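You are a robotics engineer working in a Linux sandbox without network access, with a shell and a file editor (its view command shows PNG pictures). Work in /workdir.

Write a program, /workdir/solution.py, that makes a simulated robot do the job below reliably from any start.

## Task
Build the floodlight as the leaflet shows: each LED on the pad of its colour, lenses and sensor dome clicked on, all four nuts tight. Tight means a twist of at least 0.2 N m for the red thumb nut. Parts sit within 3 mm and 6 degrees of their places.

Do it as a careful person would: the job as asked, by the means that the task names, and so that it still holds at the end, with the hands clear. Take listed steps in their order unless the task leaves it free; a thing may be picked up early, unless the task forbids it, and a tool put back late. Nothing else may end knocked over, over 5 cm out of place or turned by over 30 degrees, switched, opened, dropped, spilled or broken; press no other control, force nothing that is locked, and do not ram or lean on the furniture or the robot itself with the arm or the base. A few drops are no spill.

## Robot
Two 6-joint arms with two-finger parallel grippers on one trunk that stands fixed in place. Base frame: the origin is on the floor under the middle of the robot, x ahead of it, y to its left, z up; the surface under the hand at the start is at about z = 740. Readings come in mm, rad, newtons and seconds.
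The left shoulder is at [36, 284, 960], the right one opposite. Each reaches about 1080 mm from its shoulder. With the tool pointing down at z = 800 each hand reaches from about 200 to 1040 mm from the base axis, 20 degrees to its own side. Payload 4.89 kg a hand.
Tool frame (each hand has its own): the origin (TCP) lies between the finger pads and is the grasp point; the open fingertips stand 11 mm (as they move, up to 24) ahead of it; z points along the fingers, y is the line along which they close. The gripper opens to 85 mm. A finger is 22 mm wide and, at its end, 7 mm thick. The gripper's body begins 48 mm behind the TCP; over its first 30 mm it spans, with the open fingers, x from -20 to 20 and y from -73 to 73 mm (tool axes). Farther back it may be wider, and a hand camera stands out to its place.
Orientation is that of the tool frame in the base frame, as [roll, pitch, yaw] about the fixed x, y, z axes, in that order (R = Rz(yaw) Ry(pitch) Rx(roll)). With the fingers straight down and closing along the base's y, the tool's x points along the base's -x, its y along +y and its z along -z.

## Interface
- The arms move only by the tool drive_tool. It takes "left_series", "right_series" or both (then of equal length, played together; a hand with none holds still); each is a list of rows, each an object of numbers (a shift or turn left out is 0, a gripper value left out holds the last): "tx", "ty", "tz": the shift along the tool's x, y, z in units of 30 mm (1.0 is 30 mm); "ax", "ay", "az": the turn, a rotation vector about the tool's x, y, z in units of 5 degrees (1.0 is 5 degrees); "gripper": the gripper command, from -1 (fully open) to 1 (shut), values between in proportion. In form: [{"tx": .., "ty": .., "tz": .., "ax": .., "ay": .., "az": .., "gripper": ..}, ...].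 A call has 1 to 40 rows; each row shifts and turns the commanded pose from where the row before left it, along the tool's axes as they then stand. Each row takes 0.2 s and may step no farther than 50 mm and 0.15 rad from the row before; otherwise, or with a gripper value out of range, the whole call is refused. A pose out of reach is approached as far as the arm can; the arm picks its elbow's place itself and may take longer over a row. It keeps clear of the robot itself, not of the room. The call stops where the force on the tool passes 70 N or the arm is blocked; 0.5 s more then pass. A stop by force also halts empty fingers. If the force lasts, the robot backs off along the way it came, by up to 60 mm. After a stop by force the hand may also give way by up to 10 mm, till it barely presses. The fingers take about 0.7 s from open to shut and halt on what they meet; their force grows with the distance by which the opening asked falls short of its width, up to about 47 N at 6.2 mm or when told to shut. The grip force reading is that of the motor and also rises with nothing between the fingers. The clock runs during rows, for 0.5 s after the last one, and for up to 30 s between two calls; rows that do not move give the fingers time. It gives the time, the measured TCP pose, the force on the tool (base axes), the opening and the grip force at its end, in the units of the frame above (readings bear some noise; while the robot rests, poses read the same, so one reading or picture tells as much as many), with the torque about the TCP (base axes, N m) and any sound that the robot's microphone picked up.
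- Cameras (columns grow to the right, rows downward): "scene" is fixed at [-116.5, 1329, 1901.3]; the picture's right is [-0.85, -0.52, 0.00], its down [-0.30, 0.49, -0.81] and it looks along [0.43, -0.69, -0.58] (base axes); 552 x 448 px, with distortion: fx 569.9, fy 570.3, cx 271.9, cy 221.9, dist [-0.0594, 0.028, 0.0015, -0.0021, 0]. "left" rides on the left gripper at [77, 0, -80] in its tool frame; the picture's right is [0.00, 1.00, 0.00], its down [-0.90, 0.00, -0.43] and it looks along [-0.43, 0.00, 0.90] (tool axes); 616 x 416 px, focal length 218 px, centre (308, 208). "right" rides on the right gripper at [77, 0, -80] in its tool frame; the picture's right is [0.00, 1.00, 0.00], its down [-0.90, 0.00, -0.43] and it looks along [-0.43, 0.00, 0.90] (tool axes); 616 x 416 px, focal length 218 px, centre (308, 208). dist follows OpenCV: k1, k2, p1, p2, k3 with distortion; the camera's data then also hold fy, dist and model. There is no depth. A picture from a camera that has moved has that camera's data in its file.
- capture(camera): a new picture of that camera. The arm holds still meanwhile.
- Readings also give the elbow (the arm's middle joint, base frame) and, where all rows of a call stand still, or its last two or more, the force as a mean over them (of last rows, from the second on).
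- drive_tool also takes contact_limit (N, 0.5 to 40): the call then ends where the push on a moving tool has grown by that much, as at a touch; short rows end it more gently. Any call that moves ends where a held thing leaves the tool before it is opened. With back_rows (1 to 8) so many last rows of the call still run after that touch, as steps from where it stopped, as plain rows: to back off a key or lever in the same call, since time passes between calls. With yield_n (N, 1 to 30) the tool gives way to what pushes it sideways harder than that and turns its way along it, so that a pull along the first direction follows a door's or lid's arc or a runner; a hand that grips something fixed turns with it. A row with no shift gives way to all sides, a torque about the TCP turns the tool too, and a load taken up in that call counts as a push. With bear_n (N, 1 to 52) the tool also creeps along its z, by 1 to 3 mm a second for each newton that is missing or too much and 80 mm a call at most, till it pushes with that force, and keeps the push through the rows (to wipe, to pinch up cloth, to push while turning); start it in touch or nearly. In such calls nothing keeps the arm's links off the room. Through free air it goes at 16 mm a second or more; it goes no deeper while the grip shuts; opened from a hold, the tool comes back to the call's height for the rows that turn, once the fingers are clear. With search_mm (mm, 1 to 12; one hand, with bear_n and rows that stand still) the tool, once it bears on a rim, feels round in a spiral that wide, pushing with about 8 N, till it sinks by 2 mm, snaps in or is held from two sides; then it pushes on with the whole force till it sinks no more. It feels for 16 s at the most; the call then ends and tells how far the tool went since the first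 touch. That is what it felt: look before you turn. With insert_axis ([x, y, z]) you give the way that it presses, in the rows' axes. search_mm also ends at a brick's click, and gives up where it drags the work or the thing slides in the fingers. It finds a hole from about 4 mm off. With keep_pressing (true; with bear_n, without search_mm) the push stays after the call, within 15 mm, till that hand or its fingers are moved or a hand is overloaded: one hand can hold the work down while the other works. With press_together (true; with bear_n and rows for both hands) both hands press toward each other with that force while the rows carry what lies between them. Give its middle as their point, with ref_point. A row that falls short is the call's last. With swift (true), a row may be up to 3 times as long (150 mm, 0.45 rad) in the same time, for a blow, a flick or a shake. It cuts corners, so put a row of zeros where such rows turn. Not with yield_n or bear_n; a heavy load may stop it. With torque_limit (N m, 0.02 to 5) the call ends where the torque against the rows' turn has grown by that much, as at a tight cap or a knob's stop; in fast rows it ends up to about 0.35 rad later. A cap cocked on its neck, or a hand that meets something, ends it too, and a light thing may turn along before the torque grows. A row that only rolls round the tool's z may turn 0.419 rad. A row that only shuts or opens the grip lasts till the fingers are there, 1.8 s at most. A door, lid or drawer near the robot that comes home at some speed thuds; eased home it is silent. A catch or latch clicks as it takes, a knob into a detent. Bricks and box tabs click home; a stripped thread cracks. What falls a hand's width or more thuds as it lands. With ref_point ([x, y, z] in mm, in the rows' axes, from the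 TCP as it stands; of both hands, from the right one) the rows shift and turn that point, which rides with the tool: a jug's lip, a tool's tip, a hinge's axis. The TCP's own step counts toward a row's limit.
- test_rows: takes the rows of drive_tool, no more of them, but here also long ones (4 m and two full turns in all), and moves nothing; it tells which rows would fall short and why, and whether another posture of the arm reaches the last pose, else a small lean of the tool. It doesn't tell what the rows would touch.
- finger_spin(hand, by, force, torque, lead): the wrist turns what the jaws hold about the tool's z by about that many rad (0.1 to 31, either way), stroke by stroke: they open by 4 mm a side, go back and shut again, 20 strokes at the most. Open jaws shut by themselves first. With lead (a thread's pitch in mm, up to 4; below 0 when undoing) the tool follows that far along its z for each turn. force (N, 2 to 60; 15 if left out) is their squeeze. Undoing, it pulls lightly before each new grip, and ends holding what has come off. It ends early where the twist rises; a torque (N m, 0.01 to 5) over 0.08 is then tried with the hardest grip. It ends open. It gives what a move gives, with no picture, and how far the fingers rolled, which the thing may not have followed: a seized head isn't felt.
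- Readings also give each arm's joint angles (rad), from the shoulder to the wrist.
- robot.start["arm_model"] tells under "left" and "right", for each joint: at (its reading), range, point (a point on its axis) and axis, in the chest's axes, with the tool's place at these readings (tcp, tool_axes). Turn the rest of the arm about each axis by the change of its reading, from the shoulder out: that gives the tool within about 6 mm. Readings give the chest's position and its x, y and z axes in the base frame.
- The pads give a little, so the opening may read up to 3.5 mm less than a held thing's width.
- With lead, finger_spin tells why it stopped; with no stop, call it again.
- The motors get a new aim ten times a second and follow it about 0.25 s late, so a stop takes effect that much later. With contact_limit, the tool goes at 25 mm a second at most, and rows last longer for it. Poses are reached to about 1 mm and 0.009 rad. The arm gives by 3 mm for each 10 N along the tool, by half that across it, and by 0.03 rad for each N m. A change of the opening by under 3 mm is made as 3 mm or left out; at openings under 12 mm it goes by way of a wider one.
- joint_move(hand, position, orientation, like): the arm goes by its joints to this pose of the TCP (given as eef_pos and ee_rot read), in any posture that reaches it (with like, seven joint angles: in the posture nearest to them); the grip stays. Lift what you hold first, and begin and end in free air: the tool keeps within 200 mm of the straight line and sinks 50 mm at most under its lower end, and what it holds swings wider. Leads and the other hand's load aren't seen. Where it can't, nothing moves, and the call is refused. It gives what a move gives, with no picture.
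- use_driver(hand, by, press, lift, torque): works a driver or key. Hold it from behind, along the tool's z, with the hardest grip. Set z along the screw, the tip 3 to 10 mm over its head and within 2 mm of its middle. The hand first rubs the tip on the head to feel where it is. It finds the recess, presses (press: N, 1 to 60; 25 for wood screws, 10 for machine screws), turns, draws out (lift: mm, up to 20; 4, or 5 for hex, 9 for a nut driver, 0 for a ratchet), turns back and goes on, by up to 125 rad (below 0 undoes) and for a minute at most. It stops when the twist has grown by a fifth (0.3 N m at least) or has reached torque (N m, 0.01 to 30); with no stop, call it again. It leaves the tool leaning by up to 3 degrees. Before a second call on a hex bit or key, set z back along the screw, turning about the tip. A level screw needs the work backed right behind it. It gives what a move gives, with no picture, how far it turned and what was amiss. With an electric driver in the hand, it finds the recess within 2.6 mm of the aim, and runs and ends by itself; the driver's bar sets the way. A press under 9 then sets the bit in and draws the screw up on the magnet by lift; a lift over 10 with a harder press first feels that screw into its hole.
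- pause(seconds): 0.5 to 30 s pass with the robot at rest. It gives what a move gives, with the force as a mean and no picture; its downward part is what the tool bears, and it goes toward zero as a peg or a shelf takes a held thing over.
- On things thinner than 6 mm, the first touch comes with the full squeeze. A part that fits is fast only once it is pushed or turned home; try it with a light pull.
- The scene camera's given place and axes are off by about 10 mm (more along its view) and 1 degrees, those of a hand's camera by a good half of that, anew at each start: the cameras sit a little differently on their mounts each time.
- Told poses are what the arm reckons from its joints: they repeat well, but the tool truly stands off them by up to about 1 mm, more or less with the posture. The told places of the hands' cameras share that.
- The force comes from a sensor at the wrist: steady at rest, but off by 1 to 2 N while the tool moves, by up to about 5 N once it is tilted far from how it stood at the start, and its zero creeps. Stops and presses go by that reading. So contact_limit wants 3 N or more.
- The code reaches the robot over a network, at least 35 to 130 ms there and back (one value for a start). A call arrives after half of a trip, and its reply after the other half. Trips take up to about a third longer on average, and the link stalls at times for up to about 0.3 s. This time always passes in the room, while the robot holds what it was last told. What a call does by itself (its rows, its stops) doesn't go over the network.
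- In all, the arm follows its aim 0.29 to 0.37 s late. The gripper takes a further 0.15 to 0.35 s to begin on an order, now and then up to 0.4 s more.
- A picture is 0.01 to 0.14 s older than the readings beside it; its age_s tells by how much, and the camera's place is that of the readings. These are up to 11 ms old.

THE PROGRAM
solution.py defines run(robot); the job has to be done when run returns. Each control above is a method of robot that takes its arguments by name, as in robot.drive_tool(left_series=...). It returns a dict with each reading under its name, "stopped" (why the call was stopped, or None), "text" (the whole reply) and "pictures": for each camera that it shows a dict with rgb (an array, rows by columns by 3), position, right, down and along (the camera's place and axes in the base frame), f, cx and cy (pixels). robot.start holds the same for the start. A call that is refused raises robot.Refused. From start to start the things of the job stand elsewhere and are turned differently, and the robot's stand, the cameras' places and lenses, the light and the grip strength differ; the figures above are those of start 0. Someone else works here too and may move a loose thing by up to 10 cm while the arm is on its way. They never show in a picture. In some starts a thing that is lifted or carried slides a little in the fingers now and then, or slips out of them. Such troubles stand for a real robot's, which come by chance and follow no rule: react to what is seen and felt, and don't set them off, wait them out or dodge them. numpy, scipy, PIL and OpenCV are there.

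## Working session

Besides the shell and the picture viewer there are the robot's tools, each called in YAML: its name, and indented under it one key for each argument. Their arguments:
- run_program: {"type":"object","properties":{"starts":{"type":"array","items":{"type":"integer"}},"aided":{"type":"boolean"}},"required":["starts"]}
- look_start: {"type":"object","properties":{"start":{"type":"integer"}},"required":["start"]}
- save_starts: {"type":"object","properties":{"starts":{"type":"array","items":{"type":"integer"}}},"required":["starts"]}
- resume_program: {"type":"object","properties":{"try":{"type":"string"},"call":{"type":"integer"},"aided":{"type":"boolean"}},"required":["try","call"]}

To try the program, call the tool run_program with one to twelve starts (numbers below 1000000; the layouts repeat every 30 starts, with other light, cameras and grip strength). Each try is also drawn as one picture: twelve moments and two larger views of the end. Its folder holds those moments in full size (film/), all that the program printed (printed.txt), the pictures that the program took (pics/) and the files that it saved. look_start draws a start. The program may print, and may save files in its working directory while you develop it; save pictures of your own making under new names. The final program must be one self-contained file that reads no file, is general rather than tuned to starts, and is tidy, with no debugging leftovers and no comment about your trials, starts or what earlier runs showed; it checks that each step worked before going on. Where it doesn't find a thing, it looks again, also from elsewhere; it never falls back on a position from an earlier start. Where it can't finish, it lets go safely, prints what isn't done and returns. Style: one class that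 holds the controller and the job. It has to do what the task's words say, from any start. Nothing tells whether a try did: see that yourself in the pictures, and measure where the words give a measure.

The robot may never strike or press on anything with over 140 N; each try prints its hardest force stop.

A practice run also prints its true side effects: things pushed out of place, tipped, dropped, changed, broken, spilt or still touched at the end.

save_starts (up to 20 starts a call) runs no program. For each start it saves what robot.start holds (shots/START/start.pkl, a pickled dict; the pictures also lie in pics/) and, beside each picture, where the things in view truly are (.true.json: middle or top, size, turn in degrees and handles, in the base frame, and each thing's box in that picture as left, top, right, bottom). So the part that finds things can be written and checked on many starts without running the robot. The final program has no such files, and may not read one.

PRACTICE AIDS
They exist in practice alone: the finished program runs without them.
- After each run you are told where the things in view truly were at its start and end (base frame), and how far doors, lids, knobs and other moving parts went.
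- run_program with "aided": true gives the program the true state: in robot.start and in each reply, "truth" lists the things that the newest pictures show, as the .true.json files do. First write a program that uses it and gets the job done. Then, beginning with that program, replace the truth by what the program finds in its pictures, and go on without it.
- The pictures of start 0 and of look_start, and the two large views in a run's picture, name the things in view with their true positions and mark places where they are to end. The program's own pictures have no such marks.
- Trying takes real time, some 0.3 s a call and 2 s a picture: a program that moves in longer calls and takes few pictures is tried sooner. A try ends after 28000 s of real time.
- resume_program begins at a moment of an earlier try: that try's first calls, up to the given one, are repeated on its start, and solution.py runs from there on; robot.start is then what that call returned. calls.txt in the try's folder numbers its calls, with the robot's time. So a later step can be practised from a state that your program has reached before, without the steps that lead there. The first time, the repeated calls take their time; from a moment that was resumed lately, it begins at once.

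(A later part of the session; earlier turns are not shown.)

```bash
cd /workdir/dev && cat p4.py
```

```text
# ---------------------------------------------------------------- reach and clearance

ARM_SPAN, WRIST_TURN, CROSSING = 811.0, 2.7, 175.0
CAMERA = np.array([77.0, 0.0, -80.0])
LEANS = (0.0, 0.15, -0.15, 0.3, -0.3, 0.45, -0.45, 0.6, -0.6, 0.67, 0.8, -0.8, -0.9)
HOVER = 20.0


def posture(hand, poses):
    """How the arm stands at tool poses: its heading, by how much it overreaches, and its wrist's joints."""
    side = SIDE[hand]
    shoulder = np.array([60.0, 420.0 * side, 960.0])
    axes = tool_axes(poses[..., 3], poses[..., 4])
    last = poses[..., :3] - 242 * axes[..., 2]
    dx, dy, _ = np.moveaxis(last - shoulder, -1, 0)
    heading = np.arctan2(dy, dx) + side * np.arcsin(134 / np.maximum(np.hypot(dx, dy), 135))
    ahead, across = about_z(heading)[..., 0], about_z(heading)[..., 1]
    first = last - 100 * unit(np.cross(axes[..., 2], across))
    span = np.hypot(((first - shoulder) * ahead).sum(-1), first[..., 2] - shoulder[2])
    return Record(axes=axes, heading=heading, ahead=ahead, excess=span - ARM_SPAN,
                  joints=np.stack([last, first, first + side * 127 * across], -2))


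def unwound(hand, poses):
    """The poses with their yaws taken within half a turn of the arm's heading."""
    poses = np.array(poses, float)
    heading = posture(hand, poses).heading
    poses[..., 3] = heading + wrap(poses[..., 3] - heading)
    return poses


def raised(poses, heights):
    return poses + np.multiply.outer(heights, [0, 0, 1, 0, 0])


def extent(name):
    return KINDS[name].half * (np.sqrt(2) if KINDS[name].square else 1.0)


def discs(hand, poses, opening, load=None):
    """Level discs (x, y, z, radius) that bound from below the six corners of the fingertips, the rest of the hand,
    the wrist and the load."""
    tip, half = tip_length(opening), opening / 2
    balls = [(x, s * (half + 3.5), tip - 4, 4) for s in (-1, 1) for x in (-7.5, 0, 7.5)]
    for s in (-1, 1):
        balls += [(0, s * (half + 7), tip - 14, 8), (0, s * (half + 7), tip - 28, 10),
                  (0, s * (half + 11), tip - 52, 16), (0, s * 56, -56, 22)]
    balls = np.array(balls + [(82, 0, -100, 22), (-42, 0, -102, 20), (0, 0, -140, 40), (0, 0, -185, 50)], float)
    arm = posture(hand, poses)
    middles = np.concatenate([poses[..., None, :3] + balls[:, :3] @ np.swapaxes(arm.axes, -1, -2), arm.joints], -2)
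    radii = np.r_[balls[:, 3], 62, 62, 62]
    middles[..., 2] -= radii
    if load:
        bottom = poses[..., :3] + about_z(poses[..., 3]) @ load.offset
        middles = np.concatenate([middles, bottom[..., None, :]], -2)
        radii = np.r_[radii, extent(load.kind)]
    return np.concatenate([middles, np.broadcast_to(radii[:, None], middles.shape[:-1] + (1,))], -1)


def outline_discs(part):
    """Small discs along the outline of a part."""
    half = KINDS[part.kind].half
    points = ring(half, 0)
    if KINDS[part.kind].square:
        points *= half / np.abs(points).max(1, keepdims=True)
    return np.c_[placed(points, part), np.full(len(points), 2.0)]


def prisms(thing, pieces):
    """Upright prisms (x, y, yaw, half length, half width, corner radius, top) round a thing's pieces."""
    if is_stray(thing):
        points = placed(np.concatenate(pieces), thing)
        return [[*thing.middle[:2], 0, 0, 0, np.hypot(*(points - thing.middle).T[:2]).max(), points[:, 2].max()]]
    rows = []
    for piece in pieces:
        low, high = piece.min(0), piece.max(0)
        halves = (high - low)[:2] / 2
        radius = halves[0] if len(piece) > 8 else 0.0
        rows.append([*placed((low + high) / 2, thing)[:2], thing.yaw, *(halves - radius), radius,
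                     thing.place[2] + high[2]])
    return rows


def leaflet_prisms(room):
    """The leaflet as a flight of stairs."""
    stairs = [box((x, LEAFLET_DEPTH), room.leaflet.ys, (0, (x + 10) * LEAFLET_SLOPE))
              for x in np.arange(0, LEAFLET_DEPTH, 10)]
    return prisms(Record(place=np.array([room.leaflet.x, 0, room.table]), yaw=0.0), stairs)


def block(top, xs=(0, 2000), ys=(-2000, 2000)):
    return prisms(Record(place=np.zeros(3), yaw=0.0), [box(xs, ys, (0, top))])


def gaps(rounds, obstacles):
    """For each disc and prism: the gap seen from above, and how far the prism's top is over the disc."""
    x, y, yaw, length, width, radius, top = np.array(obstacles).T
    dx, dy = rounds[..., 0, None] - x, rounds[..., 1, None] - y
    u = np.abs(dx * np.cos(yaw) + dy * np.sin(yaw)) - length
    v = np.abs(dy * np.cos(yaw) - dx * np.sin(yaw)) - width
    aside = np.hypot(np.maximum(u, 0), np.maximum(v, 0)) + np.minimum(np.maximum(u, v), 0)
    return aside - radius - rounds[..., 3, None], top - rounds[..., 2, None]


def clearance(rounds, obstacles):
    """The least gap between discs and the prisms that reach up to them."""
    aside, over = gaps(rounds, obstacles)
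    return np.where(over > 0, aside, 1e3).min((-1, -2))


def headroom(rounds, obstacles, near, margin):
    """By how much discs have to rise to be a margin over all prisms that are this near."""
    aside, over = gaps(rounds, obstacles)
    return np.where(aside < near, over + margin, 0).max((-1, -2)).clip(0)


# ---------------------------------------------------------------- routes

def within_reach(hand, poses, opening, load, wall):
    """The poses, drawn in where the arm would overreach or touch the wall."""
    poses = np.array(poses, float)
    for _ in range(2):
        arm = posture(hand, poses)
        poses[:, :3] -= 1.03 * np.maximum(arm.excess, 0)[:, None] * arm.ahead
        rounds = discs(hand, poses, opening, load)
        poses[:, 1] += np.maximum(wall + 5 - (rounds[..., 1] - rounds[..., 3]).min(-1), 0)
    return poses


def spaced(corners, step):
    """Poses along straight lines between corners, near enough to each other for one row each."""
    poses = [corners[0]]
    for start, goal in zip(corners, corners[1:]):
        rows = max(np.linalg.norm((goal - start)[:3]) / step, np.linalg.norm((goal - start)[3:]) / 0.13, 1)
        poses += list(np.linspace(start, goal, int(np.ceil(rows)) + 1)[1:])
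    return np.array(poses)


def detours(hand, start, goal):
    """Ways from a start to a goal with one corner."""
    middle = (start + goal)[:2] / 2
    for x, y, _ in np.r_[ring(130, 0, middle=goal[:2]), ring(70, 0, middle=middle), ring(140, 0, middle=middle)][::6]:
        if x > 420 and -CROSSING < SIDE[hand] * y < 400:
            before, after = (np.linalg.norm(end[:2] - (x, y)) for end in (start, goal))
            yield [start, np.r_[x, y, (start + (goal - start) * before / (before + after))[2:]], goal]


def route(hand, start, goal, opening, load, hurdles, room):
    """Poses that lead straight up, over the hurdles and as far down toward a goal as these allow.

    A load is carried low and rather round things than over them.
    """
    def over_hurdles(corners):
        poses = within_reach(hand, spaced(corners, 35), opening, load, room.ys[0])
        return raised(poses, headroom(discs(hand, poses, opening, load), hurdles, 14, 10))

    def risk(poses):
        heights = poses[:, 2] + load.offset[2] - room.table
        return (heights + 20 * (heights > 20)).sum()

    if load:
        ends = [np.r_[end[:2], min(start[2], goal[2]), end[3:]] for end in (start, goal)]
        line = min(map(over_hurdles, [ends, *detours(hand, *ends)]), key=risk)
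    else:
        line = over_hurdles([start, goal])
    end = raised(line[-1], max(goal[2] - line[-1, 2], 0))
    line[:, 2] = maximum_filter1d(line[:, 2], 3)
    up, down = raised(start, max(line[0, 2] - start[2], 0)), raised(end, max(line[-1, 2] - end[2], 0))
    path = spaced([start, up, up, *line[1:-1], down, down, end], 38)
    return spaced([start, *within_reach(hand, path, opening, load, room.ys[0])[1:]], 42)[1:]


# ---------------------------------------------------------------- grasps

def tool_poses(hand, load, places, yaws):
    """Poses of the tool that bring a held part to these places and yaws."""
    places, yaws = np.broadcast_arrays(places, np.asarray(yaws)[..., None] - load.yaw)
    tcps = places - about_z(yaws[..., 0]) @ load.offset
    return unwound(hand, np.concatenate([tcps, yaws[..., :1], np.full_like(yaws[..., :1], load.lean)], -1))


def off_the_table(rounds, table):
    """Whether the camera, the gripper's body and the wrist keep well over the table."""
    return rounds[..., -7:, 2].min(-1) > table + 10


def merits(hand, poses, lift, opening, obstacles, table):
    """How good the poses are to come down to from a height; minus infinity where they won't do."""
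    arm, rounds = posture(hand, poses), discs(hand, poses, opening)
    gap = clearance(rounds, obstacles)
    excess = np.maximum(arm.excess, posture(hand, raised(poses, lift)).excess)
    twist = np.abs(poses[..., 3] - arm.heading)
    sound = ((gap > 1.5) & (excess < 0) & (twist < WRIST_TURN) & (SIDE[hand] * poses[..., 1] > -CROSSING)
             & off_the_table(rounds, table))
    merit = np.minimum(gap, 12) - 12 * np.abs(poses[..., 4]) - 0.8 * twist - 0.15 * (excess + 25).clip(0)
    return np.where(sound, merit, -np.inf)


def hidden(poses, part, obstacles):
    """Whether something stands between a part and the camera of a tool at these poses."""
    shares = np.linspace(0.25, 0.7, 6)[:, None]
    cameras = poses[:, :3] + tool_axes(poses[:, 3], poses[:, 4]) @ CAMERA
    near, far = np.r_[part.place, min(KINDS[part.kind].half, 25)], np.c_[cameras, np.zeros(len(poses))]
    return clearance(near + shares * (far - near)[:, None], obstacles) < 0


def flat_sided(name):
    return KINDS[name].square and name != "front"


def pinches(hand, part, leans):
    """Poses in which the fingers would close on a part's waist, each with its cost and with the change of lean
    that brings the part nearer to upright."""
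    kind, own = KINDS[part.kind], axes_of(part)
    lines = ring(1, 0)[::12] @ own.T if flat_sided(part.kind) else ring(1, 0)
    skews = np.abs(lines[:, 2]) + np.abs(lines @ own[:, 2])
    choices = (np.nonzero(skews < max(0.4, skews.min() + 0.05))[0], leans,
               np.linspace(-7, 7, 5) if any(leans) else [0.0],
               (-82.5, 82.5) if part.kind == "shell" else [0.0], (0, 1) if is_stray(part) else [0])
    line, lean, edge, wall, righting = (grid.ravel() for grid in np.meshgrid(*choices))
    yaw = np.arctan2(-lines[line, 0], lines[line, 1])
    tilt = np.arctan2(about_z(yaw)[..., 0] @ own[:, 2], own[2, 2])
    swing = righting * np.where(np.abs(tilt) > 1.7, np.sign(tilt) * QUARTER, tilt)
    depth = np.where((lean != 0) | is_stray(part), 3.0, kind.waist - kind.tips)
    axes = tool_axes(yaw, lean)
    tcps = (placed(UP * kind.waist, part) + wall[:, None] * lines[line] - edge[:, None] * axes[..., 0]
            - (tip_length(kind.width) - depth)[:, None] * axes[..., 2])
    cost = 20 * skews[line] + 20 * np.abs(tilt - swing) + 10 * (lean + swing) ** 2 + 0.2 * np.abs(edge)
    return unwound(hand, np.c_[tcps, yaw, lean]), swing, np.where(np.abs(lean + swing) < 0.92, cost, np.inf)


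def swung(part, poses, swings):
    """A held part's surface relative to the TCP, in axes that yaw with the tool, after a change of lean."""
    axes = turn(np.multiply.outer(swings, [0.0, -1.0, 0.0])) @ about_z(-poses[..., 3])
    return (placed(surface(part.kind), part) - poses[..., None, :3]) @ np.swapaxes(axes, -1, -2)


def grasps(hand, part, leans, obstacles, table):
    """The best ways in which a hand can take a part and could set it down on the table."""
    kind = KINDS[part.kind]
    poses, swings, cost = pinches(hand, part, leans)
    floor = block(part.place[2] + 3 if part.kind == "front" else table)
    shallow = headroom(discs(hand, poses, kind.width)[:, :6], obstacles + floor, 1.5, 2)
    poses = raised(poses, shallow)
    landings = np.c_[poses[:, :2], table - swung(part, poses, swings)[..., 2].min(1), poses[:, 3], poses[:, 4] + swings]
    rounds = discs(hand, unwound(hand, landings), kind.width)
    drops = (table + 2 - rounds[:, :6, 2].min(1)).clip(0)
    cost = np.where((shallow < 4) & off_the_table(rounds, table - drops), cost + 2 * shallow + drops, np.inf)
    lift = (placed(surface(part.kind), part) - placed(UP * kind.waist, part))[:, 2].max() + 3 + HOVER
    if not is_stray(part):
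        cost += 8 * hidden(raised(poses, lift), part, obstacles)
    found = []
    for slack, tightness in ((14, 0), (7, 5)):
        merit = merits(hand, poses, lift, kind.width + slack, obstacles, table) - cost - tightness
        found += [Record(hand=hand, part=part, pose=poses[k], swing=swings[k], lift=lift, opening=kind.width + slack,
                         merit=merit[k]) for k in np.argsort(-merit)[:48] if np.isfinite(merit[k])]
    return found


def hold(grasp, pose):
    """How the part of a grasp lies in the hand that has closed at this pose; a round part takes the hand's yaw."""
    part, kind = grasp.part, KINDS[grasp.part.kind]
    if is_stray(part):
        points = swung(part, pose, grasp.swing)
        offset = np.r_[(points.min(0) + points.max(0))[:2] / 2, points[:, 2].min()]
        return Record(kind=part.kind, offset=offset, yaw=0.0, lean=pose[4] + grasp.swing)
    yaw = part.yaw - pose[3] if kind.square else 0.0
    squared = -wrap(yaw, QUARTER) if flat_sided(part.kind) else 0.0
    offset = about_z(squared - pose[3]) @ (part.place - pose[:3])
    offset[1] = 82.5 * np.round(offset[1] / 82.5)
    return Record(kind=part.kind, offset=offset, yaw=yaw + squared, lean=pose[4])
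```

```bash
cd /workdir/dev && cat p5.py
```

```text
# ---------------------------------------------------------------- the controller and the job

TABLE_ABOUT = 740.0
SURVEY = [(480, 330, 0.0), (480, 110, 0.0), (600, -10, 0.0), (720, 110, 0.0), (800, 250, 0.15), (720, 330, 0.0)]
SURVEY_SHIFTS = [(0, 0), (45, 40), (-50, -40), (-45, 45), (40, -45)]
ROUND_THE_BASE = [(0, 0, 150, 0.0, 0.0), (0, 0, 150, 1.75, 0.0), (-20, 40, 240, 0.87, 0.0),
                  (-20, -40, 240, -0.87, 0.0), (0, 0, 150, -1.75, 0.0), (-70, 0, 150, 0.0, 0.6)]
LOOK_HEIGHT = 160.0
SLIDE_PER_PIXEL = 0.75
NUT_TORQUE = 0.3
TRIES = 10


class Builder:
    """Drives the arms and builds the floodlight. A step that goes wrong raises RuntimeError.

    A part is either fitted, on the list of loose ones, the load, or gone: out of the hand, and not looked at since.
    """

    def __init__(self, robot):
        self.robot, self.reading = robot, robot.start
        self.aim = {hand: self.frame(hand) for hand in SIDE}
        self.mount = {hand: np.zeros(6) for hand in SIDE}
        self.scans = dict.fromkeys(SIDE, 0)
        self.room = Record(table=TABLE_ABOUT, ys=(-2000, 2000), leaflet=None)
        self.base = self.load = self.gone = self.busy = None
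        self.slots, self.loose = [], []
        self.fast = False

    # ------------------------------------------------------------ readings

    def frame(self, hand):
        return Record(place=np.array(self.reading[hand + "_eef_pos"], float),
                      axes=Rotation.from_euler("xyz", self.reading[hand + "_ee_rot"]).as_matrix())

    def pose(self, hand):
        frame = self.frame(hand)
        yaw = np.arctan2(-frame.axes[0, 1], frame.axes[1, 1])
        return unwound(hand, [*frame.place, yaw, np.arcsin(frame.axes[:, 2] @ about_z(yaw)[:, 0])])

    def opening(self, hand):
        return self.reading[hand + "_grip_width"]

    def push(self, hand):
        return self.reading[hand + "_force"][2]

    def stopped_by(self, words):
        return words in str(self.reading["stopped"])

    def note(self, reply):
        self.reading = reply
        self.fast |= "snap" in str(reply.get("heard"))

    def look(self, hand):
        frame = self.frame(hand)
        picture = self.robot.capture(camera=hand)["pictures"][hand]
        return register(make_view(picture, hand, frame.place, frame.axes, self.opening(hand)), self.mount[hand])

    # ------------------------------------------------------------ motion

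    def drive(self, hand, rows, **options):
        self.note(self.robot.drive_tool(**{hand + "_series": rows}, **options))

    def track(self, hand, aim, stopped):
        """Reckons the commanded pose, from which the next rows start, out of the aim and the reading."""
        frame = self.frame(hand)
        shift, swing = frame.place - aim.place, Rotation.from_matrix(aim.axes.T @ frame.axes).as_rotvec()
        self.aim[hand] = Record(place=frame.place if stopped or np.abs(shift).max() > 3 else aim.place + 0.6 * shift,
                                axes=frame.axes if np.abs(swing).max() > 0.02 else aim.axes @ turn(0.15 * swing))

    def follow(self, hand, poses, **options):
        """Drives the tool through poses, a row for each. Tells whether it got to the end."""
        aim, rows = self.aim[hand], []
        for pose in poses:
            goal = Record(place=pose[:3], axes=tool_axes(*pose[3:]))
            shift = (goal.place - aim.place) @ aim.axes / 30
            swing = Rotation.from_matrix(aim.axes.T @ goal.axes).as_rotvec(degrees=True) / 5
            rows.append(dict(zip(("tx", "ty", "tz", "ax", "ay", "az"), map(float, [*shift, *swing]))))
            aim = goal
        for first in range(0, len(rows), 40):
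            self.drive(hand, rows[first:first + 40], **options)
            if self.reading["stopped"]:
                break
        self.track(hand, aim, self.reading["stopped"])
        self.check_load(hand)
        return not self.reading["stopped"] and np.linalg.norm(self.frame(hand).place - aim.place) < 12

    def check_load(self, hand):
        if self.load and (self.stopped_by("left the tool") or self.opening(hand) < self.load.least):
            self.let_go(hand)
            raise RuntimeError(f"the {self.gone.kind} part has slipped out of the fingers")

    def grip(self, hand, opening):
        self.drive(hand, [{"gripper": float(np.clip(1 - 2 * opening / 85, -1, 1))}])

    def hurdles(self):
        """What a travelling hand stays over. An empty one allows for loose parts wherever they may lie."""
        if self.load:
            return block(self.room.table + 5) + self.things()
        tallest = max([KINDS[slot.kind].height for slot in self.open_slots()], default=0.0)
        things = block(self.room.table + (STUD_TOP + 14 + KINDS[self.gone.kind].height if self.gone else tallest))
        if self.base:
            things += prisms(self.base, [square(PLATE_HALF + 3, 0, STUD_TOP + 14)])
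        return things + (self.things() if self.room.leaflet else [])

    def travel(self, hand, goal, opening=None):
        """Takes a hand through free air to a pose or over it, once the other hand is out of the way."""
        if self.busy not in (None, hand):
            self.park(self.busy)
        self.busy = hand
        if opening is not None and abs(opening - self.opening(hand)) > 1.5:
            self.rise(hand)
            self.grip(hand, opening)
        for _ in range(2):
            if self.follow(hand, route(hand, self.pose(hand), unwound(hand, goal), self.opening(hand), self.load,
                                       self.hurdles(), self.room)):
                return
            if not self.stopped_by("left the tool"):
                break
        raise RuntimeError(f"the {hand} arm did not get to its goal: {self.reading['stopped']}")

    def rise(self, hand):
        """Lifts a hand straight up until it is over all that stands near."""
        pose, hurdles = self.pose(hand), self.hurdles()
        height = max(headroom(discs(hand, pose, opening, self.load), hurdles, 14, 6) for opening in (0, 85))
        if height:
            self.travel(hand, raised(pose, height + 4))

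    def park(self, hand):
        self.travel(hand, [430, 360 * SIDE[hand], self.room.table + 310, 0, 0])
        self.busy = None

    def lower(self, hand, pose, step=5.0):
        """Goes to a pose slowly, stopping at a touch. Tells whether it got there."""
        return self.follow(hand, spaced([self.pose(hand), pose], step)[1:], contact_limit=4)

    def settle(self, hand, pose):
        """Gets to a pose exactly; the hop upward takes the servos out of their dead band."""
        for _ in range(4):
            miss = self.pose(hand) - pose
            if np.linalg.norm(miss[:2]) < 0.4 and abs(miss[2]) < 1.5 and np.abs(miss[3:]).max() < 0.006:
                return
            self.follow(hand, [raised(pose, 3), pose])

    def feel(self, hand, pose, height):
        """Comes down on a pose from a height. Gives how far over it the tool met something, and the idle force."""
        if not self.lower(hand, raised(pose, height)):
            return self.pose(hand)[2] - pose[2], self.push(hand) - 8
        self.settle(hand, raised(pose, height))
        idle = self.push(hand)
        self.lower(hand, raised(pose, -4), 1.5)
        return self.pose(hand)[2] - pose[2], idle

    def ease(self, hand, idle):
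        """Takes the push off the tool without leaving what it rests on."""
        for _ in range(3):
            push = self.push(hand) - idle
            if push > 4:
                self.drive(hand, [{"tz": float(-0.3 * (push - 2) / 30)}])
        self.track(hand, self.aim[hand], True)

    def press(self, hand, idle, forces, **options):
        """Pushes down harder and harder till something clicks or the tool sinks on without a click."""
        start = self.pose(hand)[2]
        for force in forces:
            if not self.fast and self.pose(hand)[2] > start - 3:
                self.drive(hand, [{}] * 4, bear_n=force, **options)
        if options:
            self.aim[hand] = self.frame(hand)
        self.ease(hand, idle)
        self.check_load(hand)

    # ------------------------------------------------------------ what stands where

    def open_slots(self):
        return [slot for slot in self.slots if not slot.done]

    def seat(self, slot):
        """A slot's part as it is to sit."""
        place = placed(np.r_[slot.middle, SEATS[slot.kind].seat], self.base)
        return Record(kind=slot.kind, place=place, yaw=self.base.yaw)

    def fitted(self):
        return [self.seat(slot) for slot in self.slots if slot.done]

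    def things(self, *but):
        """Prisms round all that stands on the table, save some parts."""
        parts = [part for part in self.loose + self.fitted() if not any(part is other for other in but)]
        return (prisms(self.base, base_bodies()) + leaflet_prisms(self.room)
                + [row for part in parts for row in prisms(part, bodies(part))])

    def obstacles(self, *but):
        """All that a hand may meet when it comes down, save some parts."""
        return self.things(*but) + block(3000, ys=(-2000, self.room.ys[0]))

    def entry(self, hand, seat, load):
        """The best pose from which a hand can set its load on a seat, or None."""
        poses = tool_poses(hand, load, seat.place, seat.yaw + QUARTER * np.arange(4))
        merit = merits(hand, poses, SEATS[seat.kind].entry + 4, KINDS[seat.kind].width + 10,
                       leaflet_prisms(self.room), self.room.table)
        return poses[merit.argmax()] if np.isfinite(merit.max()) else None

    def takers(self, seat):
        """The hands that reach a seat."""
        kind = KINDS[seat.kind]
        load = Record(kind=seat.kind, offset=-UP * (kind.tips + tip_length(kind.width)), yaw=0.0, lean=0.0)
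        return [hand for hand in SIDE if self.entry(hand, seat, load) is not None]

    # ------------------------------------------------------------ getting to know the table

    def scan(self, hand):
        """Views of a hand's half of the table, from other places each time."""
        dx, dy = SURVEY_SHIFTS[self.scans[hand] % len(SURVEY_SHIFTS)]
        self.scans[hand] += 1
        views = []
        for x, y, lean in SURVEY:
            self.travel(hand, [x + dx, (y + dy) * SIDE[hand], self.room.table + 270, 0, lean], 85)
            views.append(self.look(hand))
        return views

    def calibrate_hand(self, hand):
        """Scans with a hand and finds the error of its camera's mount on the base. Gives the views."""
        views, about = self.scan(hand), np.array([750, 0, self.room.table])
        guesses = [find_pads(register(view, np.zeros(6), 12), about, 300) for view in views]
        guess = max(filter(None, guesses), key=lambda found: found.score, default=None)
        if guess is None:
            raise RuntimeError("the base is not in sight")
        middle = np.array([min(guess.place[0] + 10, 770), guess.place[1], self.room.table, 0, 0])
        for offset in ROUND_THE_BASE:
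            self.travel(hand, middle + offset)
            views.append(self.look(hand))
        base = calibrate(views, guess, self.room.table)
        if base is None:
            raise RuntimeError("the views of the base do not agree")
        if self.base is None:
            self.base = base
            self.measure_table(hand)
            base = calibrate(views, base, self.room.table) or base
        self.base, self.mount[hand] = base, base.mount
        return [register(view, base.mount) for view in views]

    def measure_table(self, hand):
        """Takes the table's height from a touch on the base's plate, between its two near pads."""
        spot = placed(np.array([-PAD_PITCH - 30, 0, PLATE_TOP + tip_length(0)]), self.base)
        pose = unwound(hand, [*spot, self.base.yaw - SIDE[hand] * QUARTER, 0])
        self.travel(hand, pose, 0)
        height, _ = self.feel(hand, pose, 8)
        self.rise(hand)
        if abs(height) < 3:
            self.room.table += height

    def make_out_room(self, views):
        room = find_room(views, self.room.table)
        if room is None:
            views += self.scan("right") + self.scan("left")
            raise RuntimeError("the table and the leaflet cannot be made out")
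        self.room = room

    def get_bearings(self):
        for hand in SIDE:
            self.attempt(self.park, hand)
        views = [view for hand in SIDE for view in self.attempt(self.calibrate_hand, hand)]
        self.slots = leaflet_slots(self.base.pads)
        self.attempt(self.make_out_room, views)
        self.loose = find_parts(views, self.room, self.base, KINDS)

    # ------------------------------------------------------------ looking again

    def look_round(self, spot):
        """Close views of a spot from all sides."""
        hand = max(SIDE, key=lambda hand: SIDE[hand] * spot[1] + 60 * (hand == self.busy))
        views = []
        for yaw in posture(hand, np.r_[spot, 0, 0]).heading + np.linspace(-2.4, 2.4, 5):
            x, y, _ = spot - about_z(yaw) @ [60, 0, 0]
            self.travel(hand, [max(x, 330), y, self.room.table + 140, yaw, 0], 85)
            views.append(self.look(hand))
        return views

    def look_for(self, name, spot):
        """A part that is not on the list and lies near a spot, or None."""
        for _ in range(2):
            part = find_again(self.look_round(spot), name, spot, self.lookalikes(name), self.room, self.base)
            if part is None or np.linalg.norm((part.place - spot)[:2]) < 60:
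                break
            spot = part.place
        return part

    def lookalikes(self, name):
        return lookalikes(name, self.loose + self.fitted(), self.room, self.base)

    def leads(self, name):
        """Where a missing part may be: where it was last, then wherever a scan shows its looks."""
        if self.gone and self.gone.kind == name:
            yield self.gone.place
        views = [view for hand in sorted(SIDE, key=lambda hand: hand != self.busy) for view in self.scan(hand)]
        xs, ys = (np.arange(low + 10, high - 10, MAP_STEP) for low, high in (self.room.xs, self.room.ys))
        yield from blobs(as_evidence(masked(views, self.lookalikes(name)), name), name, xs, ys, self.room.table)

    def account(self):
        """Finds the parts that are missing from the list, and sets those that lie askew upright on the table."""
        for _ in range(TRIES):
            counts = Counter(slot.kind for slot in self.open_slots()) - Counter(part.kind for part in self.loose)
            strays = [part for part in self.loose if is_stray(part)]
            if counts:
                name = self.gone.kind if self.gone else next(iter(counts))
                part = next(filter(None, (self.look_for(name, spot) for spot in self.leads(name))), None)
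                if part is None:
                    raise RuntimeError(f"a {name} part is not in sight")
                self.loose, self.gone = self.loose + [part], None
            elif strays:
                self.shift_aside(strays[:1], SIDE)
            else:
                return
        raise RuntimeError("a part does not stay upright")

    def look_over(self, hand, slot):
        self.travel(hand, [*self.seat(slot).place[:2], self.room.table + LOOK_HEIGHT, self.base.yaw, 0], 0)
        return self.look(hand)

    def find_base(self, views, slot, span, least):
        """Finds the base anew by what lies on top while a slot is being filled. Tells whether it did."""
        layer = [edge for other in self.slots if other.step == slot.step or other.kind == "nut" and other.done
                 for edge in moved(fitted_edges(other.kind) if other.done else other.under, other.middle)]
        base = fit(views, layer, self.base, span, span / 200)
        if base.score > least:
            self.base.place[:2], self.base.yaw = base.place[:2], base.yaw
        return base.score > least

    def sight(self, hand, slot):
        """A slot's seat as a hand's camera shows it."""
        view = self.look_over(hand, slot)
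        if not self.find_base([view], slot, 14, SOUND_MATCH):
            if not self.find_base(self.look_round(self.base.place)[::2], slot, 110, 0.6):
                raise RuntimeError("the base is not where it was")
            view = self.look_over(hand, slot)
        seat = self.seat(slot)
        under = fit([view], slot.under, Record(place=np.r_[seat.place[:2], self.room.table], yaw=seat.yaw), 1.5)
        if under.score > SOUND_MATCH and np.linalg.norm((under.place - seat.place)[:2]) < 2.5:
            seat.place[:2] = under.place[:2]
        return seat
```

```bash
cd /workdir/dev && cat p6.py devwrap.py build.py
```

```text
    # ------------------------------------------------------------ taking and moving parts

    def grasps_of(self, parts, leans, *but):
        """The ways of either hand to take one of these parts, the best first; some others may be thought away."""
        found = [grasp for part in parts for hand in SIDE
                 for grasp in grasps(hand, part, leans, self.obstacles(part, *but), self.room.table)]
        return sorted(found, key=lambda g: np.linalg.norm(g.part.place - self.base.place) / 150 - g.merit)

    def forget(self, part):
        self.loose, self.gone = [other for other in self.loose if other is not part], part

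    def take_aim(self, grasp):
        """Looks at an upright part closely. Gives the grasp's pose for it as it stands, or None if it has moved."""
        part, kind = grasp.part, KINDS[grasp.part.kind]
        seen = fit([self.look(grasp.hand)], kind.edges, part, 14, 0.15 if kind.square else 0.0)
        if seen.score < SOUND_MATCH:
            if part.confirmed:
                return grasp.pose
            self.forget(part)
            raise RuntimeError(f"the {part.kind} part is not where it was")
        shifted, turned = np.linalg.norm(seen.place - part.place), seen.yaw - part.yaw
        along = turned * flat_sided(part.kind)
        pose = np.r_[seen.place + about_z(along) @ (grasp.pose[:3] - part.place), grasp.pose[3:] + [along, 0]]
        part.place, part.yaw = seen.place, seen.yaw
        return pose if shifted + abs(turned) * kind.half < 5 else None

    def pick(self, grasp):
        """Takes a part. Gives False if it stands too far off for this grasp."""
        hand, part, kind = grasp.hand, grasp.part, KINDS[grasp.part.kind]
        self.travel(hand, raised(grasp.pose, grasp.lift), grasp.opening)
        free = self.lower(hand, raised(grasp.pose, grasp.lift))
        pose = grasp.pose if is_stray(part) or not free else self.take_aim(grasp)
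        if pose is None:
            return False
        self.forget(part)
        if free:
            self.settle(hand, raised(pose, grasp.lift))
        if not (free and self.lower(hand, pose) or self.pose(hand)[2] < pose[2] + 2):
            raise RuntimeError(f"the fingers met something on the way to the {part.kind} part")
        asked = max(kind.width - (3 if part.kind == "reflector" else 10), 0)
        least = max(kind.width - 4.5, asked + 1.2)
        self.grip(hand, asked)
        if not least < self.opening(hand) < kind.width + 2:
            self.grip(hand, grasp.opening)
            raise RuntimeError(f"the fingers did not close on the {part.kind} part")
        self.load = changed(hold(grasp, self.pose(hand)), part=part, least=least, view=self.look(hand))
        self.gone, self.fast = None, False
        if is_stray(part):
            self.turn_up(hand, grasp.swing)
        return True

    def turn_up(self, hand, swing):
        """Lifts a stray part gently, since it may be caught on something, and swings it toward upright."""
        pose = self.pose(hand)
        if not self.follow(hand, spaced([pose, raised(pose, 20)], 5)[1:], contact_limit=10):
            self.let_go(hand)
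            raise RuntimeError(f"the {self.gone.kind} part is caught on something")
        if swing:
            self.travel(hand, raised(pose, 35))
            self.travel(hand, self.pose(hand) + [0, 0, 0, 0, swing])

    def held(self, hand):
        """The load as it now stands."""
        pose, load = self.pose(hand), self.load
        return Record(kind=load.kind, place=pose[:3] + about_z(pose[3]) @ load.offset, yaw=pose[3] + load.yaw)

    def let_go(self, hand):
        self.gone, self.load = self.held(hand), None
        self.grip(hand, KINDS[self.gone.kind].width + 8)

    def free_pose(self, hand, takers, keep_out):
        """A pose that sets the load on a free spot of the table where one of these hands can take it."""
        kind, radius, table = KINDS[self.load.kind], extent(self.load.kind), self.room.table
        obstacles = self.obstacles() + keep_out
        spots = box(np.arange(max(380, self.room.xs[0] + radius + 30), 900, 15), np.arange(-405, 420, 15), [table])
        room = clearance(np.c_[spots, np.full(len(spots), radius)][:, None], obstacles)
        upright = np.c_[spots + UP * 100, np.zeros((len(spots), 2))]
        handy = np.any([(posture(taker, upright).excess < -25) & (SIDE[taker] * spots[:, 1] > radius - CROSSING)
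                        for taker in takers], axis=0)
        wanted = 80 if is_stray(self.load.part) else 35
        cost = np.linalg.norm(spots - self.pose(hand)[:3], axis=1) - 12 * np.minimum(room, wanted)
        for index in np.argsort(cost):
            if handy[index] and room[index] > 5:
                poses = tool_poses(hand, self.load, spots[index], np.radians(np.arange(0, 360, 15)))
                merit = merits(hand, poses, 40, kind.width + 10, obstacles, table)
                if np.isfinite(merit.max()):
                    return poses[merit.argmax()]
        raise RuntimeError(f"there is no room to put the {self.load.kind} part down")

    def put_down(self, hand, takers, keep_out=()):
        """Sets the load on the table. It goes back on the list if it is known to stand upright there."""
        pose, upright = self.free_pose(hand, takers, list(keep_out)), not is_stray(self.load.part)
        self.travel(hand, pose)
        height, idle = self.feel(hand, pose, 8)
        self.ease(hand, idle)
        self.let_go(hand)
        if upright and abs(height) < 2.5:
            self.gone.place[2] = self.room.table
            self.loose, self.gone = self.loose + [changed(self.gone, confirmed=False)], None
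        self.rise(hand)

    def shift_aside(self, parts, takers, keep_out=()):
        """Moves one of these parts to a free spot or, if all are hemmed in, a neighbour that is in the way."""
        def apart(other):
            return np.linalg.norm((other.place - part.place)[:2]) - extent(other.kind)

        part, ways = parts[0], self.grasps_of(parts, LEANS)
        if not ways:
            (x, y, _), reach = part.place, KINDS[part.kind].half + 100
            near = sorted((other for other in self.loose if other is not part and apart(other) < reach),
                          key=lambda other: (not self.grasps_of([part], LEANS, other), apart(other)))
            ways = next(filter(None, (self.grasps_of([other], LEANS) for other in near)), None)
            takers = SIDE
            keep_out = [*keep_out, *block(self.room.table + 1, (x - reach, x + reach), (y - reach, y + reach))]
        if not ways:
            self.forget(part)
            raise RuntimeError(f"no hand can take the {part.kind} part")
        if self.pick(ways[0]):
            self.put_down(ways[0].hand, takers, keep_out)

    def clear_surroundings(self):
        """Moves away the nuts and the dome where the floodlight, once it has grown, would keep the hands from them."""
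        self.account()
        tower = self.obstacles(*self.loose) + prisms(self.base, [square(PLATE_HALF + 3, 0, STUD_TOP)])
        for part in [part for part in self.loose if part.kind in ("nut", "dome")]:
            if not any(grasps(hand, part, [0.0], tower, self.room.table) for hand in SIDE):
                if self.grasps_of([part], LEANS):
                    self.shift_aside([part], SIDE)
                    self.account()

    def pull_base(self):
        """Draws the base toward the robot by its lip until a hand reaches each stud with some reach to spare."""
        def shortfall():
            seats = [self.seat(slot) for slot in self.slots if slot.kind == "nut"]
            return next((way for way in range(-10, 150, 2) if all(
                self.takers(changed(seat, place=seat.place - [way, 0, 0])) for seat in seats)), 150) + 10

        for _ in range(2 * TRIES):
            self.account()
            way, (x, y, _) = shortfall(), self.base.place
            if way <= 6:
                return
            track = block(self.room.table + 1, (x - PLATE_HALF - way - 8, x), (y - PLATE_HALF - 5, y + PLATE_HALF + 5))
            in_way = [part for part in self.loose if clearance(outline_discs(part), track) < 0]
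            if in_way:
                self.shift_aside(in_way[:1], SIDE, track)
                continue
            hand = "left" if y > 0 else "right"
            hook = placed(np.array([10 - LIP_INSIDE, 0, PLATE_TOP + 1.5 + tip_length(0)]), self.base)
            pose = unwound(hand, [*hook, self.base.yaw - SIDE[hand] * QUARTER, 0])
            self.travel(hand, pose, 0)
            if self.lower(hand, raised(pose, 10)):
                self.settle(hand, raised(pose, 10))
                self.lower(hand, pose)
                self.follow(hand, spaced([pose, pose - [way + 4, 0, 0, 0, 0]], 4)[1:], contact_limit=25)
                self.base.place[0] += self.pose(hand)[0] - pose[0] + 4
                self.follow(hand, [self.pose(hand) + [3, 0, 0, 0, 0]])
            self.sight(hand, self.slots[0])
        raise RuntimeError("the base stays out of reach")

    # ------------------------------------------------------------ fitting parts

    def bring(self, slot):
        """Takes a part upright with a hand that reaches a slot's seat with it, and sets it there."""
        for _ in range(TRIES):
            self.account()
            seat, parts = self.seat(slot), [part for part in self.loose if part.kind == slot.kind]
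            takers = self.takers(seat)
            grasp = next((g for g in self.grasps_of(parts, [0.0]) if (g.hand in takers or slot.kind == "shell")
                          and self.entry(g.hand, seat, hold(g, g.pose)) is not None), None)
            if grasp is None:
                self.shift_aside(parts, takers)
                continue
            seat = self.sight(grasp.hand, slot)
            if self.pick(grasp):
                return self.set_in(grasp.hand, seat)
        raise RuntimeError(f"no {slot.kind} part could be taken")

    def set_in(self, hand, seat):
        """Lets the load down on its seat, feels for the way in if it rests too high, and lets go."""
        name, fits = seat.kind, SEATS[seat.kind]
        pose = self.entry(hand, seat, self.load)
        if pose is None:
            raise RuntimeError(f"the {hand} hand does not reach the seat of the {name} part")
        self.travel(hand, raised(pose, fits.entry))
        view = self.look(hand)
        inside = fits.loose + min(SLIDE_PER_PIXEL * drift(self.load.view, view, self.load.part), 3)
        if name == "shell":
            held, along = self.held(hand), about_z(pose[3])[:, 0]
            seen = fit([view], KINDS[name].edges, held, 7)
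            if seen.score > SOUND_MATCH:
                pose[:3] -= along * ((seen.place - held.place) @ along)
        height, idle = self.feel(hand, pose, fits.entry)
        for options in ({}, {"search_mm": 3}):
            if inside < height < fits.entry:
                self.press(hand, idle, [10], **options)
                height = self.pose(hand)[2] - pose[2]
        if not (-3 < height < inside + 1.5 or self.fast):
            raise RuntimeError(f"the {name} part does not go into its seat")
        if name in CLICKING:
            self.press(hand, idle, (15, 25, 35))
        self.ease(hand, idle)
        if name == "nut":
            self.gone, self.load = self.held(hand), None
            self.screw_down(hand, pose)
        else:
            self.let_go(hand)

    def screw_down(self, hand, seated):
        """Spins a nut down its stud until the twist has risen to the torque."""
        for _ in range(TRIES):
            self.note(self.robot.finger_spin(hand=hand, by=31, lead=THREAD_PITCH, torque=NUT_TORQUE))
            self.aim[hand], self.fast = self.frame(hand), self.stopped_by("torque")
            if self.reading["stopped"] or self.pose(hand)[2] < seated[2] - 2:
                return

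    def probe(self, part):
        """Feels with the fingertips by how much a part's top is too high. Gives that and the idle force."""
        kind, felt = KINDS[part.kind], []
        for aside in (82.5 * SIDE[self.busy], -82.5 * SIDE[self.busy]) if part.kind == "shell" else (0.0,):
            spot = changed(part, place=placed(np.array([0, aside, 0]), part))
            hand = min(self.takers(spot) or SIDE, key=lambda hand: hand != self.busy)
            pose = np.r_[spot.place + UP * (kind.height + tip_length(kind.probe)), self.base.yaw, 0]
            self.travel(hand, pose, kind.probe)
            felt.append(self.feel(hand, pose, 4))
        return max(felt, key=lambda touch: abs(touch[0]))

    def fasten(self, hand, part, height, idle):
        """With the fingertips on a part that is in its seat: presses it home, or takes a nut anew and tightens it."""
        if part.kind in CLICKING:
            return self.press(hand, idle, (20, 30, 40, 47, 52))
        kind = KINDS[part.kind]
        seated = np.r_[part.place + UP * (kind.tips + tip_length(kind.width)), self.base.yaw, 0]
        self.travel(hand, seated, kind.width + 10)
        if self.lower(hand, raised(seated, max(height, 0))):
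            self.screw_down(hand, seated)

    def check(self, slot):
        """Looks at a part that has been set in, feels its height and makes it fast. Tells whether it is home."""
        name, view = slot.kind, self.look_over(self.busy, slot)
        self.find_base([view], slot, 14, SOUND_MATCH)
        part = seat = self.seat(slot)
        seen = fit([view], seated_edges(name), seat, 10, 0.1 if KINDS[name].square else 0.0)
        if seen.score > SOUND_MATCH:
            part = changed(seen, kind=name)
        elif not self.fast:
            return False
        height, idle = self.probe(part)
        ray = view.place - part.place - UP * KINDS[name].height
        centred = np.linalg.norm((part.place + ray * height / ray[2] - seat.place)[:2]) < 1.5
        inside = -2.5 < height < (SEATS[name].loose + 0.8 if centred else HOME)
        if inside and (name == "nut" and height > HOME + 1 or name in (*CLICKING, "nut") and not self.fast):
            self.fasten(self.busy, part if name in CLICKING else seat, height, idle)
            height, _ = self.probe(part)
        self.rise(self.busy)
        home = -2.5 < height < HOME + self.fast and (self.fast or name != "nut")
        if inside and name == "nut" and not home:
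            raise RuntimeError("the nut is on its stud, but not tight")
        return home

    def fill(self, slot):
        """Fits a slot's part; one that has left the hand close to the seat may be there already."""
        gone = self.gone
        if not (gone and gone.kind == slot.kind and np.linalg.norm((gone.place - self.seat(slot).place)[:2]) < 40):
            self.bring(slot)
        if not self.check(slot):
            self.account()
            raise RuntimeError(f"the {slot.kind} part did not sit right")
        slot.done, self.gone = True, None

    # ------------------------------------------------------------ the job

    def make_safe(self):
        """Puts down what is held and lifts the hand clear."""
        if self.load:
            self.put_down(self.busy, [self.busy])
        if self.busy:
            self.rise(self.busy)

    def attempt(self, action, *arguments):
        """Does a step, and does it again if it goes wrong."""
        for _ in range(TRIES):
            try:
                self.make_safe()
                return action(*arguments)
            except (RuntimeError, self.robot.Refused) as trouble:
                print(f"Trying again: {trouble}.")
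        raise RuntimeError("the step failed each time")

    def build(self):
        self.get_bearings()
        self.attempt(self.pull_base)
        for _, slots in groupby(self.slots, key=lambda slot: slot.step):
            self.attempt(self.clear_surroundings)
            for slot in sorted(slots, key=lambda slot: (len(self.takers(self.seat(slot))), -slot.middle[0])):
                self.attempt(self.fill, slot)

    def withdraw(self):
        """Lets down whatever is still held right where it is, and takes the hand out of the way."""
        if self.load:
            self.lower(self.busy, raised(self.pose(self.busy), -150))
            self.let_go(self.busy)
        if self.busy:
            self.park(self.busy)

    def run(self):
        try:
            self.build()
            print("The floodlight is built.")
        except RuntimeError as trouble:
            missing = ", ".join(slot.kind for slot in self.open_slots()) or "all parts"
            print(f"Stopped: {trouble}. Not fitted: {missing}.")
        for action in (self.make_safe, self.withdraw):
            try:
                action()
            except (RuntimeError, self.robot.Refused) as trouble:
                print(f"Trouble while taking the hands clear: {trouble}.")


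def run(robot):
    Builder(robot).run()


# ======== development wrapper
import pickle, time, traceback
np.set_printoptions(suppress=True, precision=2, linewidth=200)
INJECT = @INJECT@
LOG, OUT, CUR = [], [], [None]
def say(*a):
    OUT.append(' '.join(str(x) for x in a))
def _r(x):
    return np.round(np.asarray(x, float), 2).tolist()
def _copy(r):
    return None if r is None else Record(**{k: (v.copy() if isinstance(v, np.ndarray) else v) for k, v in vars(r).items()})
_fit = fit
def fit(views, edges, guess, span, swing=0.0):
    r = _fit(views, edges, guess, span, swing)
    if len(views) == 1:
        say('   fit', getattr(views[0], 'idx', -1), 'n', len(edges), 'at', _r(r.place), 'd', _r((r.place - guess.place)[:2]), 'dyaw %.2f sc %.2f' % (np.degrees(r.yaw - guess.yaw), r.score))
        LOG.append(('fit', getattr(views[0], 'idx', -1), edges, Record(place=guess.place.copy(), yaw=guess.yaw), span, swing, _copy(r), CUR[0]))
    return r
_drift = drift
def drift(a, b, part):
    d = _drift(a, b, part); say('   drift', a.idx, b.idx, d); return d
_again = find_again
def find_again(views, name, near, *rest):
    t0 = time.process_time(); r = _again(views, name, near, *rest); b = B[0]
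    LOG.append(('again', [v.idx for v in views], name, near.copy(), [_copy(p) for p in b.loose], b.fitted(), _copy(b.room), _copy(b.base), _copy(r)))
    T = [t for t in {str(t['centre']): t for ts in b.robot.truth for t in ts}.values() if name in t['name'] and not any(np.hypot(*(p.place[:2] - t['centre'][:2])) < 6 and p.kind == name for p in b.loose + b.fitted())]
    say('   again', views[0].idx, name, 'near', _r(near), '->', r and (_r(getattr(r, 'middle', r.place)), 'tilt %.0f' % np.degrees(np.arccos(np.clip(axes_of(r)[2, 2], -1, 1))), 'stray' if is_stray(r) else 'upright', round(float(getattr(r, 'share', r.score)), 2)),
        'TRUE', [(t['centre'], t.get('tilt')) for t in T], '%.0fs' % (time.process_time() - t0))
    return r
B = [None]
class Spy:
    def __init__(s, r):
        s.r = r; s.start = r.start; s.Refused = r.Refused; s.n = 0; s.pic = None; s.truth = []; s.due = None
        s.rng = np.random.default_rng(int(r.start['pictures']['left']['rgb'].sum()) if 'left' in r.start.get('pictures', {}) else 1)
        s.kinds = INJECT[s.rng.integers(len(INJECT))] if INJECT else {}
        s.kinds = dict(s.kinds)
    def arm(s, kind):
        s.due = None
        if s.kinds.get(kind, 0) > 0 and s.rng.random() < 0.6:
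            s.due = int(s.rng.integers(2, 24)); s.kind = kind
    def raw(s, name, **kw):
        s.n += 1; r = getattr(s.r, name)(**kw)
        if name == 'capture':
            s.pic = r; s.truth = s.truth[-4:] + [r.get('truth') or []]
        else:
            h = kw.get('hand') or ('left' if 'left_series' in kw else 'right'); rows = kw.get(h + '_series', [])
            say(' ', s.n, '%.0fs' % r['time_s'], h[0], name[:6], len(rows), {k: v for k, v in kw.items() if not k.endswith('series') and k != 'hand'} or '', r[h + '_eef_pos'], 'F', r[h + '_force'], 'w', r[h + '_grip_width'], (r['stopped'] or '')[:70], r.get('heard') or '', r.get('fingers rolled') or '')
        return r
    def __getattr__(s, name):
        return lambda **kw: s.raw(name, **kw)
    def drive_tool(s, **kw):
        key = 'left_series' if 'left_series' in kw else 'right_series'; rows = kw[key]; load = B[0].load
        if s.due is not None and load and 'tx' in rows[0]:
            if s.due < len(rows):
                w = KINDS[load.kind].width; rows = [dict(r) for r in rows[:s.due + 3]]; rows[s.due]['gripper'] = 1 - 2 * (w + 8) / 85
                s.due = None; s.kinds[s.kind] -= 1; say('   INJECT', load.kind)
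                s.raw('drive_tool', **{**kw, key: rows})
                return {**s.raw('pause', seconds=0.5), 'stopped': 'injected: the held thing left the tool'}
            s.due -= len(rows)
        return s.raw('drive_tool', **kw)
class Dev(Builder):
    def look(s, hand):
        v = Builder.look(s, hand); v.idx = sum(e[0] == 'view' for e in LOG); r = s.robot.pic
        p = dict(r['pictures'][hand]); p['rgb'] = cv2.imencode('.png', p['rgb'])[1]
        LOG.append(('view', v.idx, hand, p, v.tcp, v.tool, v.opening, s.mount[hand], r.get('truth'), s.robot.n, CUR[0]))
        say('   view', v.idx, 'call', s.robot.n); return v
def _trace(name):
    f = getattr(Builder, name)
    def g(s, *a):
        show = [(x.kind, _r(getattr(x, 'middle', getattr(x, 'place', 0)))) if hasattr(x, 'kind') else (x.hand, x.part.kind, _r(x.pose), x.opening, round(float(x.merit), 1), _r(x.swing)) if hasattr(x, 'merit') else _r(x) if isinstance(x, np.ndarray) else x if isinstance(x, (str, int, float)) else '.' for x in a]
        old = CUR[0]; CUR[0] = name; say('>', name, *show)
        try: r = f(s, *a)
        except RuntimeError as e:
            if not hasattr(e, 'told'): e.told = 1; say('!', name, e)
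            raise
        finally: CUR[0] = old
        if name == 'feel': say('< feel %.2f' % r[0], 'miss', _r((s.pose(a[0]) - a[1])[[0, 1, 3]]))
        if name == 'get_bearings': say('< parts', len(s.loose), 'table', s.room.table, 'base', _r(s.base.place), [(p.kind, _r(p.place[:2])) for p in s.loose])
        if name == 'check': say('< check', r)
        if name == 'pick' and r:
            say('< load', _r(s.load.offset), round(s.load.yaw, 3))
            if is_stray(a[0].part): s.robot.due = None
            else: s.robot.arm(s.load.kind)
        return r
    setattr(Dev, name, g)
for _n in 'fill pick put_down shift_aside set_in check feel get_bearings pull_base calibrate_hand screw_down sight look_for fasten'.split(): _trace(_n)
_print = print
def print(*a):
    say('PRINT', *a)
    if not str(a[0]).startswith('Trying'): _print(*a)
def run(robot):
    t0 = time.time(); b = B[0] = Dev(Spy(robot))
    try: b.run()
    except Exception: print(traceback.format_exc()[-900:])
    finally:
        print('calls', b.robot.n, 'sim %.0f s' % b.reading['time_s'], 'real %.0f s' % (time.time() - t0), 'retries', sum(l.startswith('PRINT Trying') for l in OUT))
        open('trace.txt', 'w').write('\n'.join(OUT) + '\n')
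        for k in range(0, len(LOG), 70): pickle.dump(LOG[k:k + 70], open('log%02d.pkl' % (k // 70), 'wb'))
import sys,mk
P={'led':{'cool':2,'warm':2},'ref':{'reflector':4},'lens':{'lens':4},'large':{'shell':2,'front':2,'dome':2},'nut':{'nut':4,'dome':2}}
inj=[{k:n for p in a.split('+') for k,n in P[p].items()} for a in sys.argv[1:] if a!='final']
open('/workdir/solution.py','w').write(mk.source()+('' if 'final' in sys.argv else open(mk.D+'/devwrap.py').read().replace('@INJECT@',repr(inj))))
```

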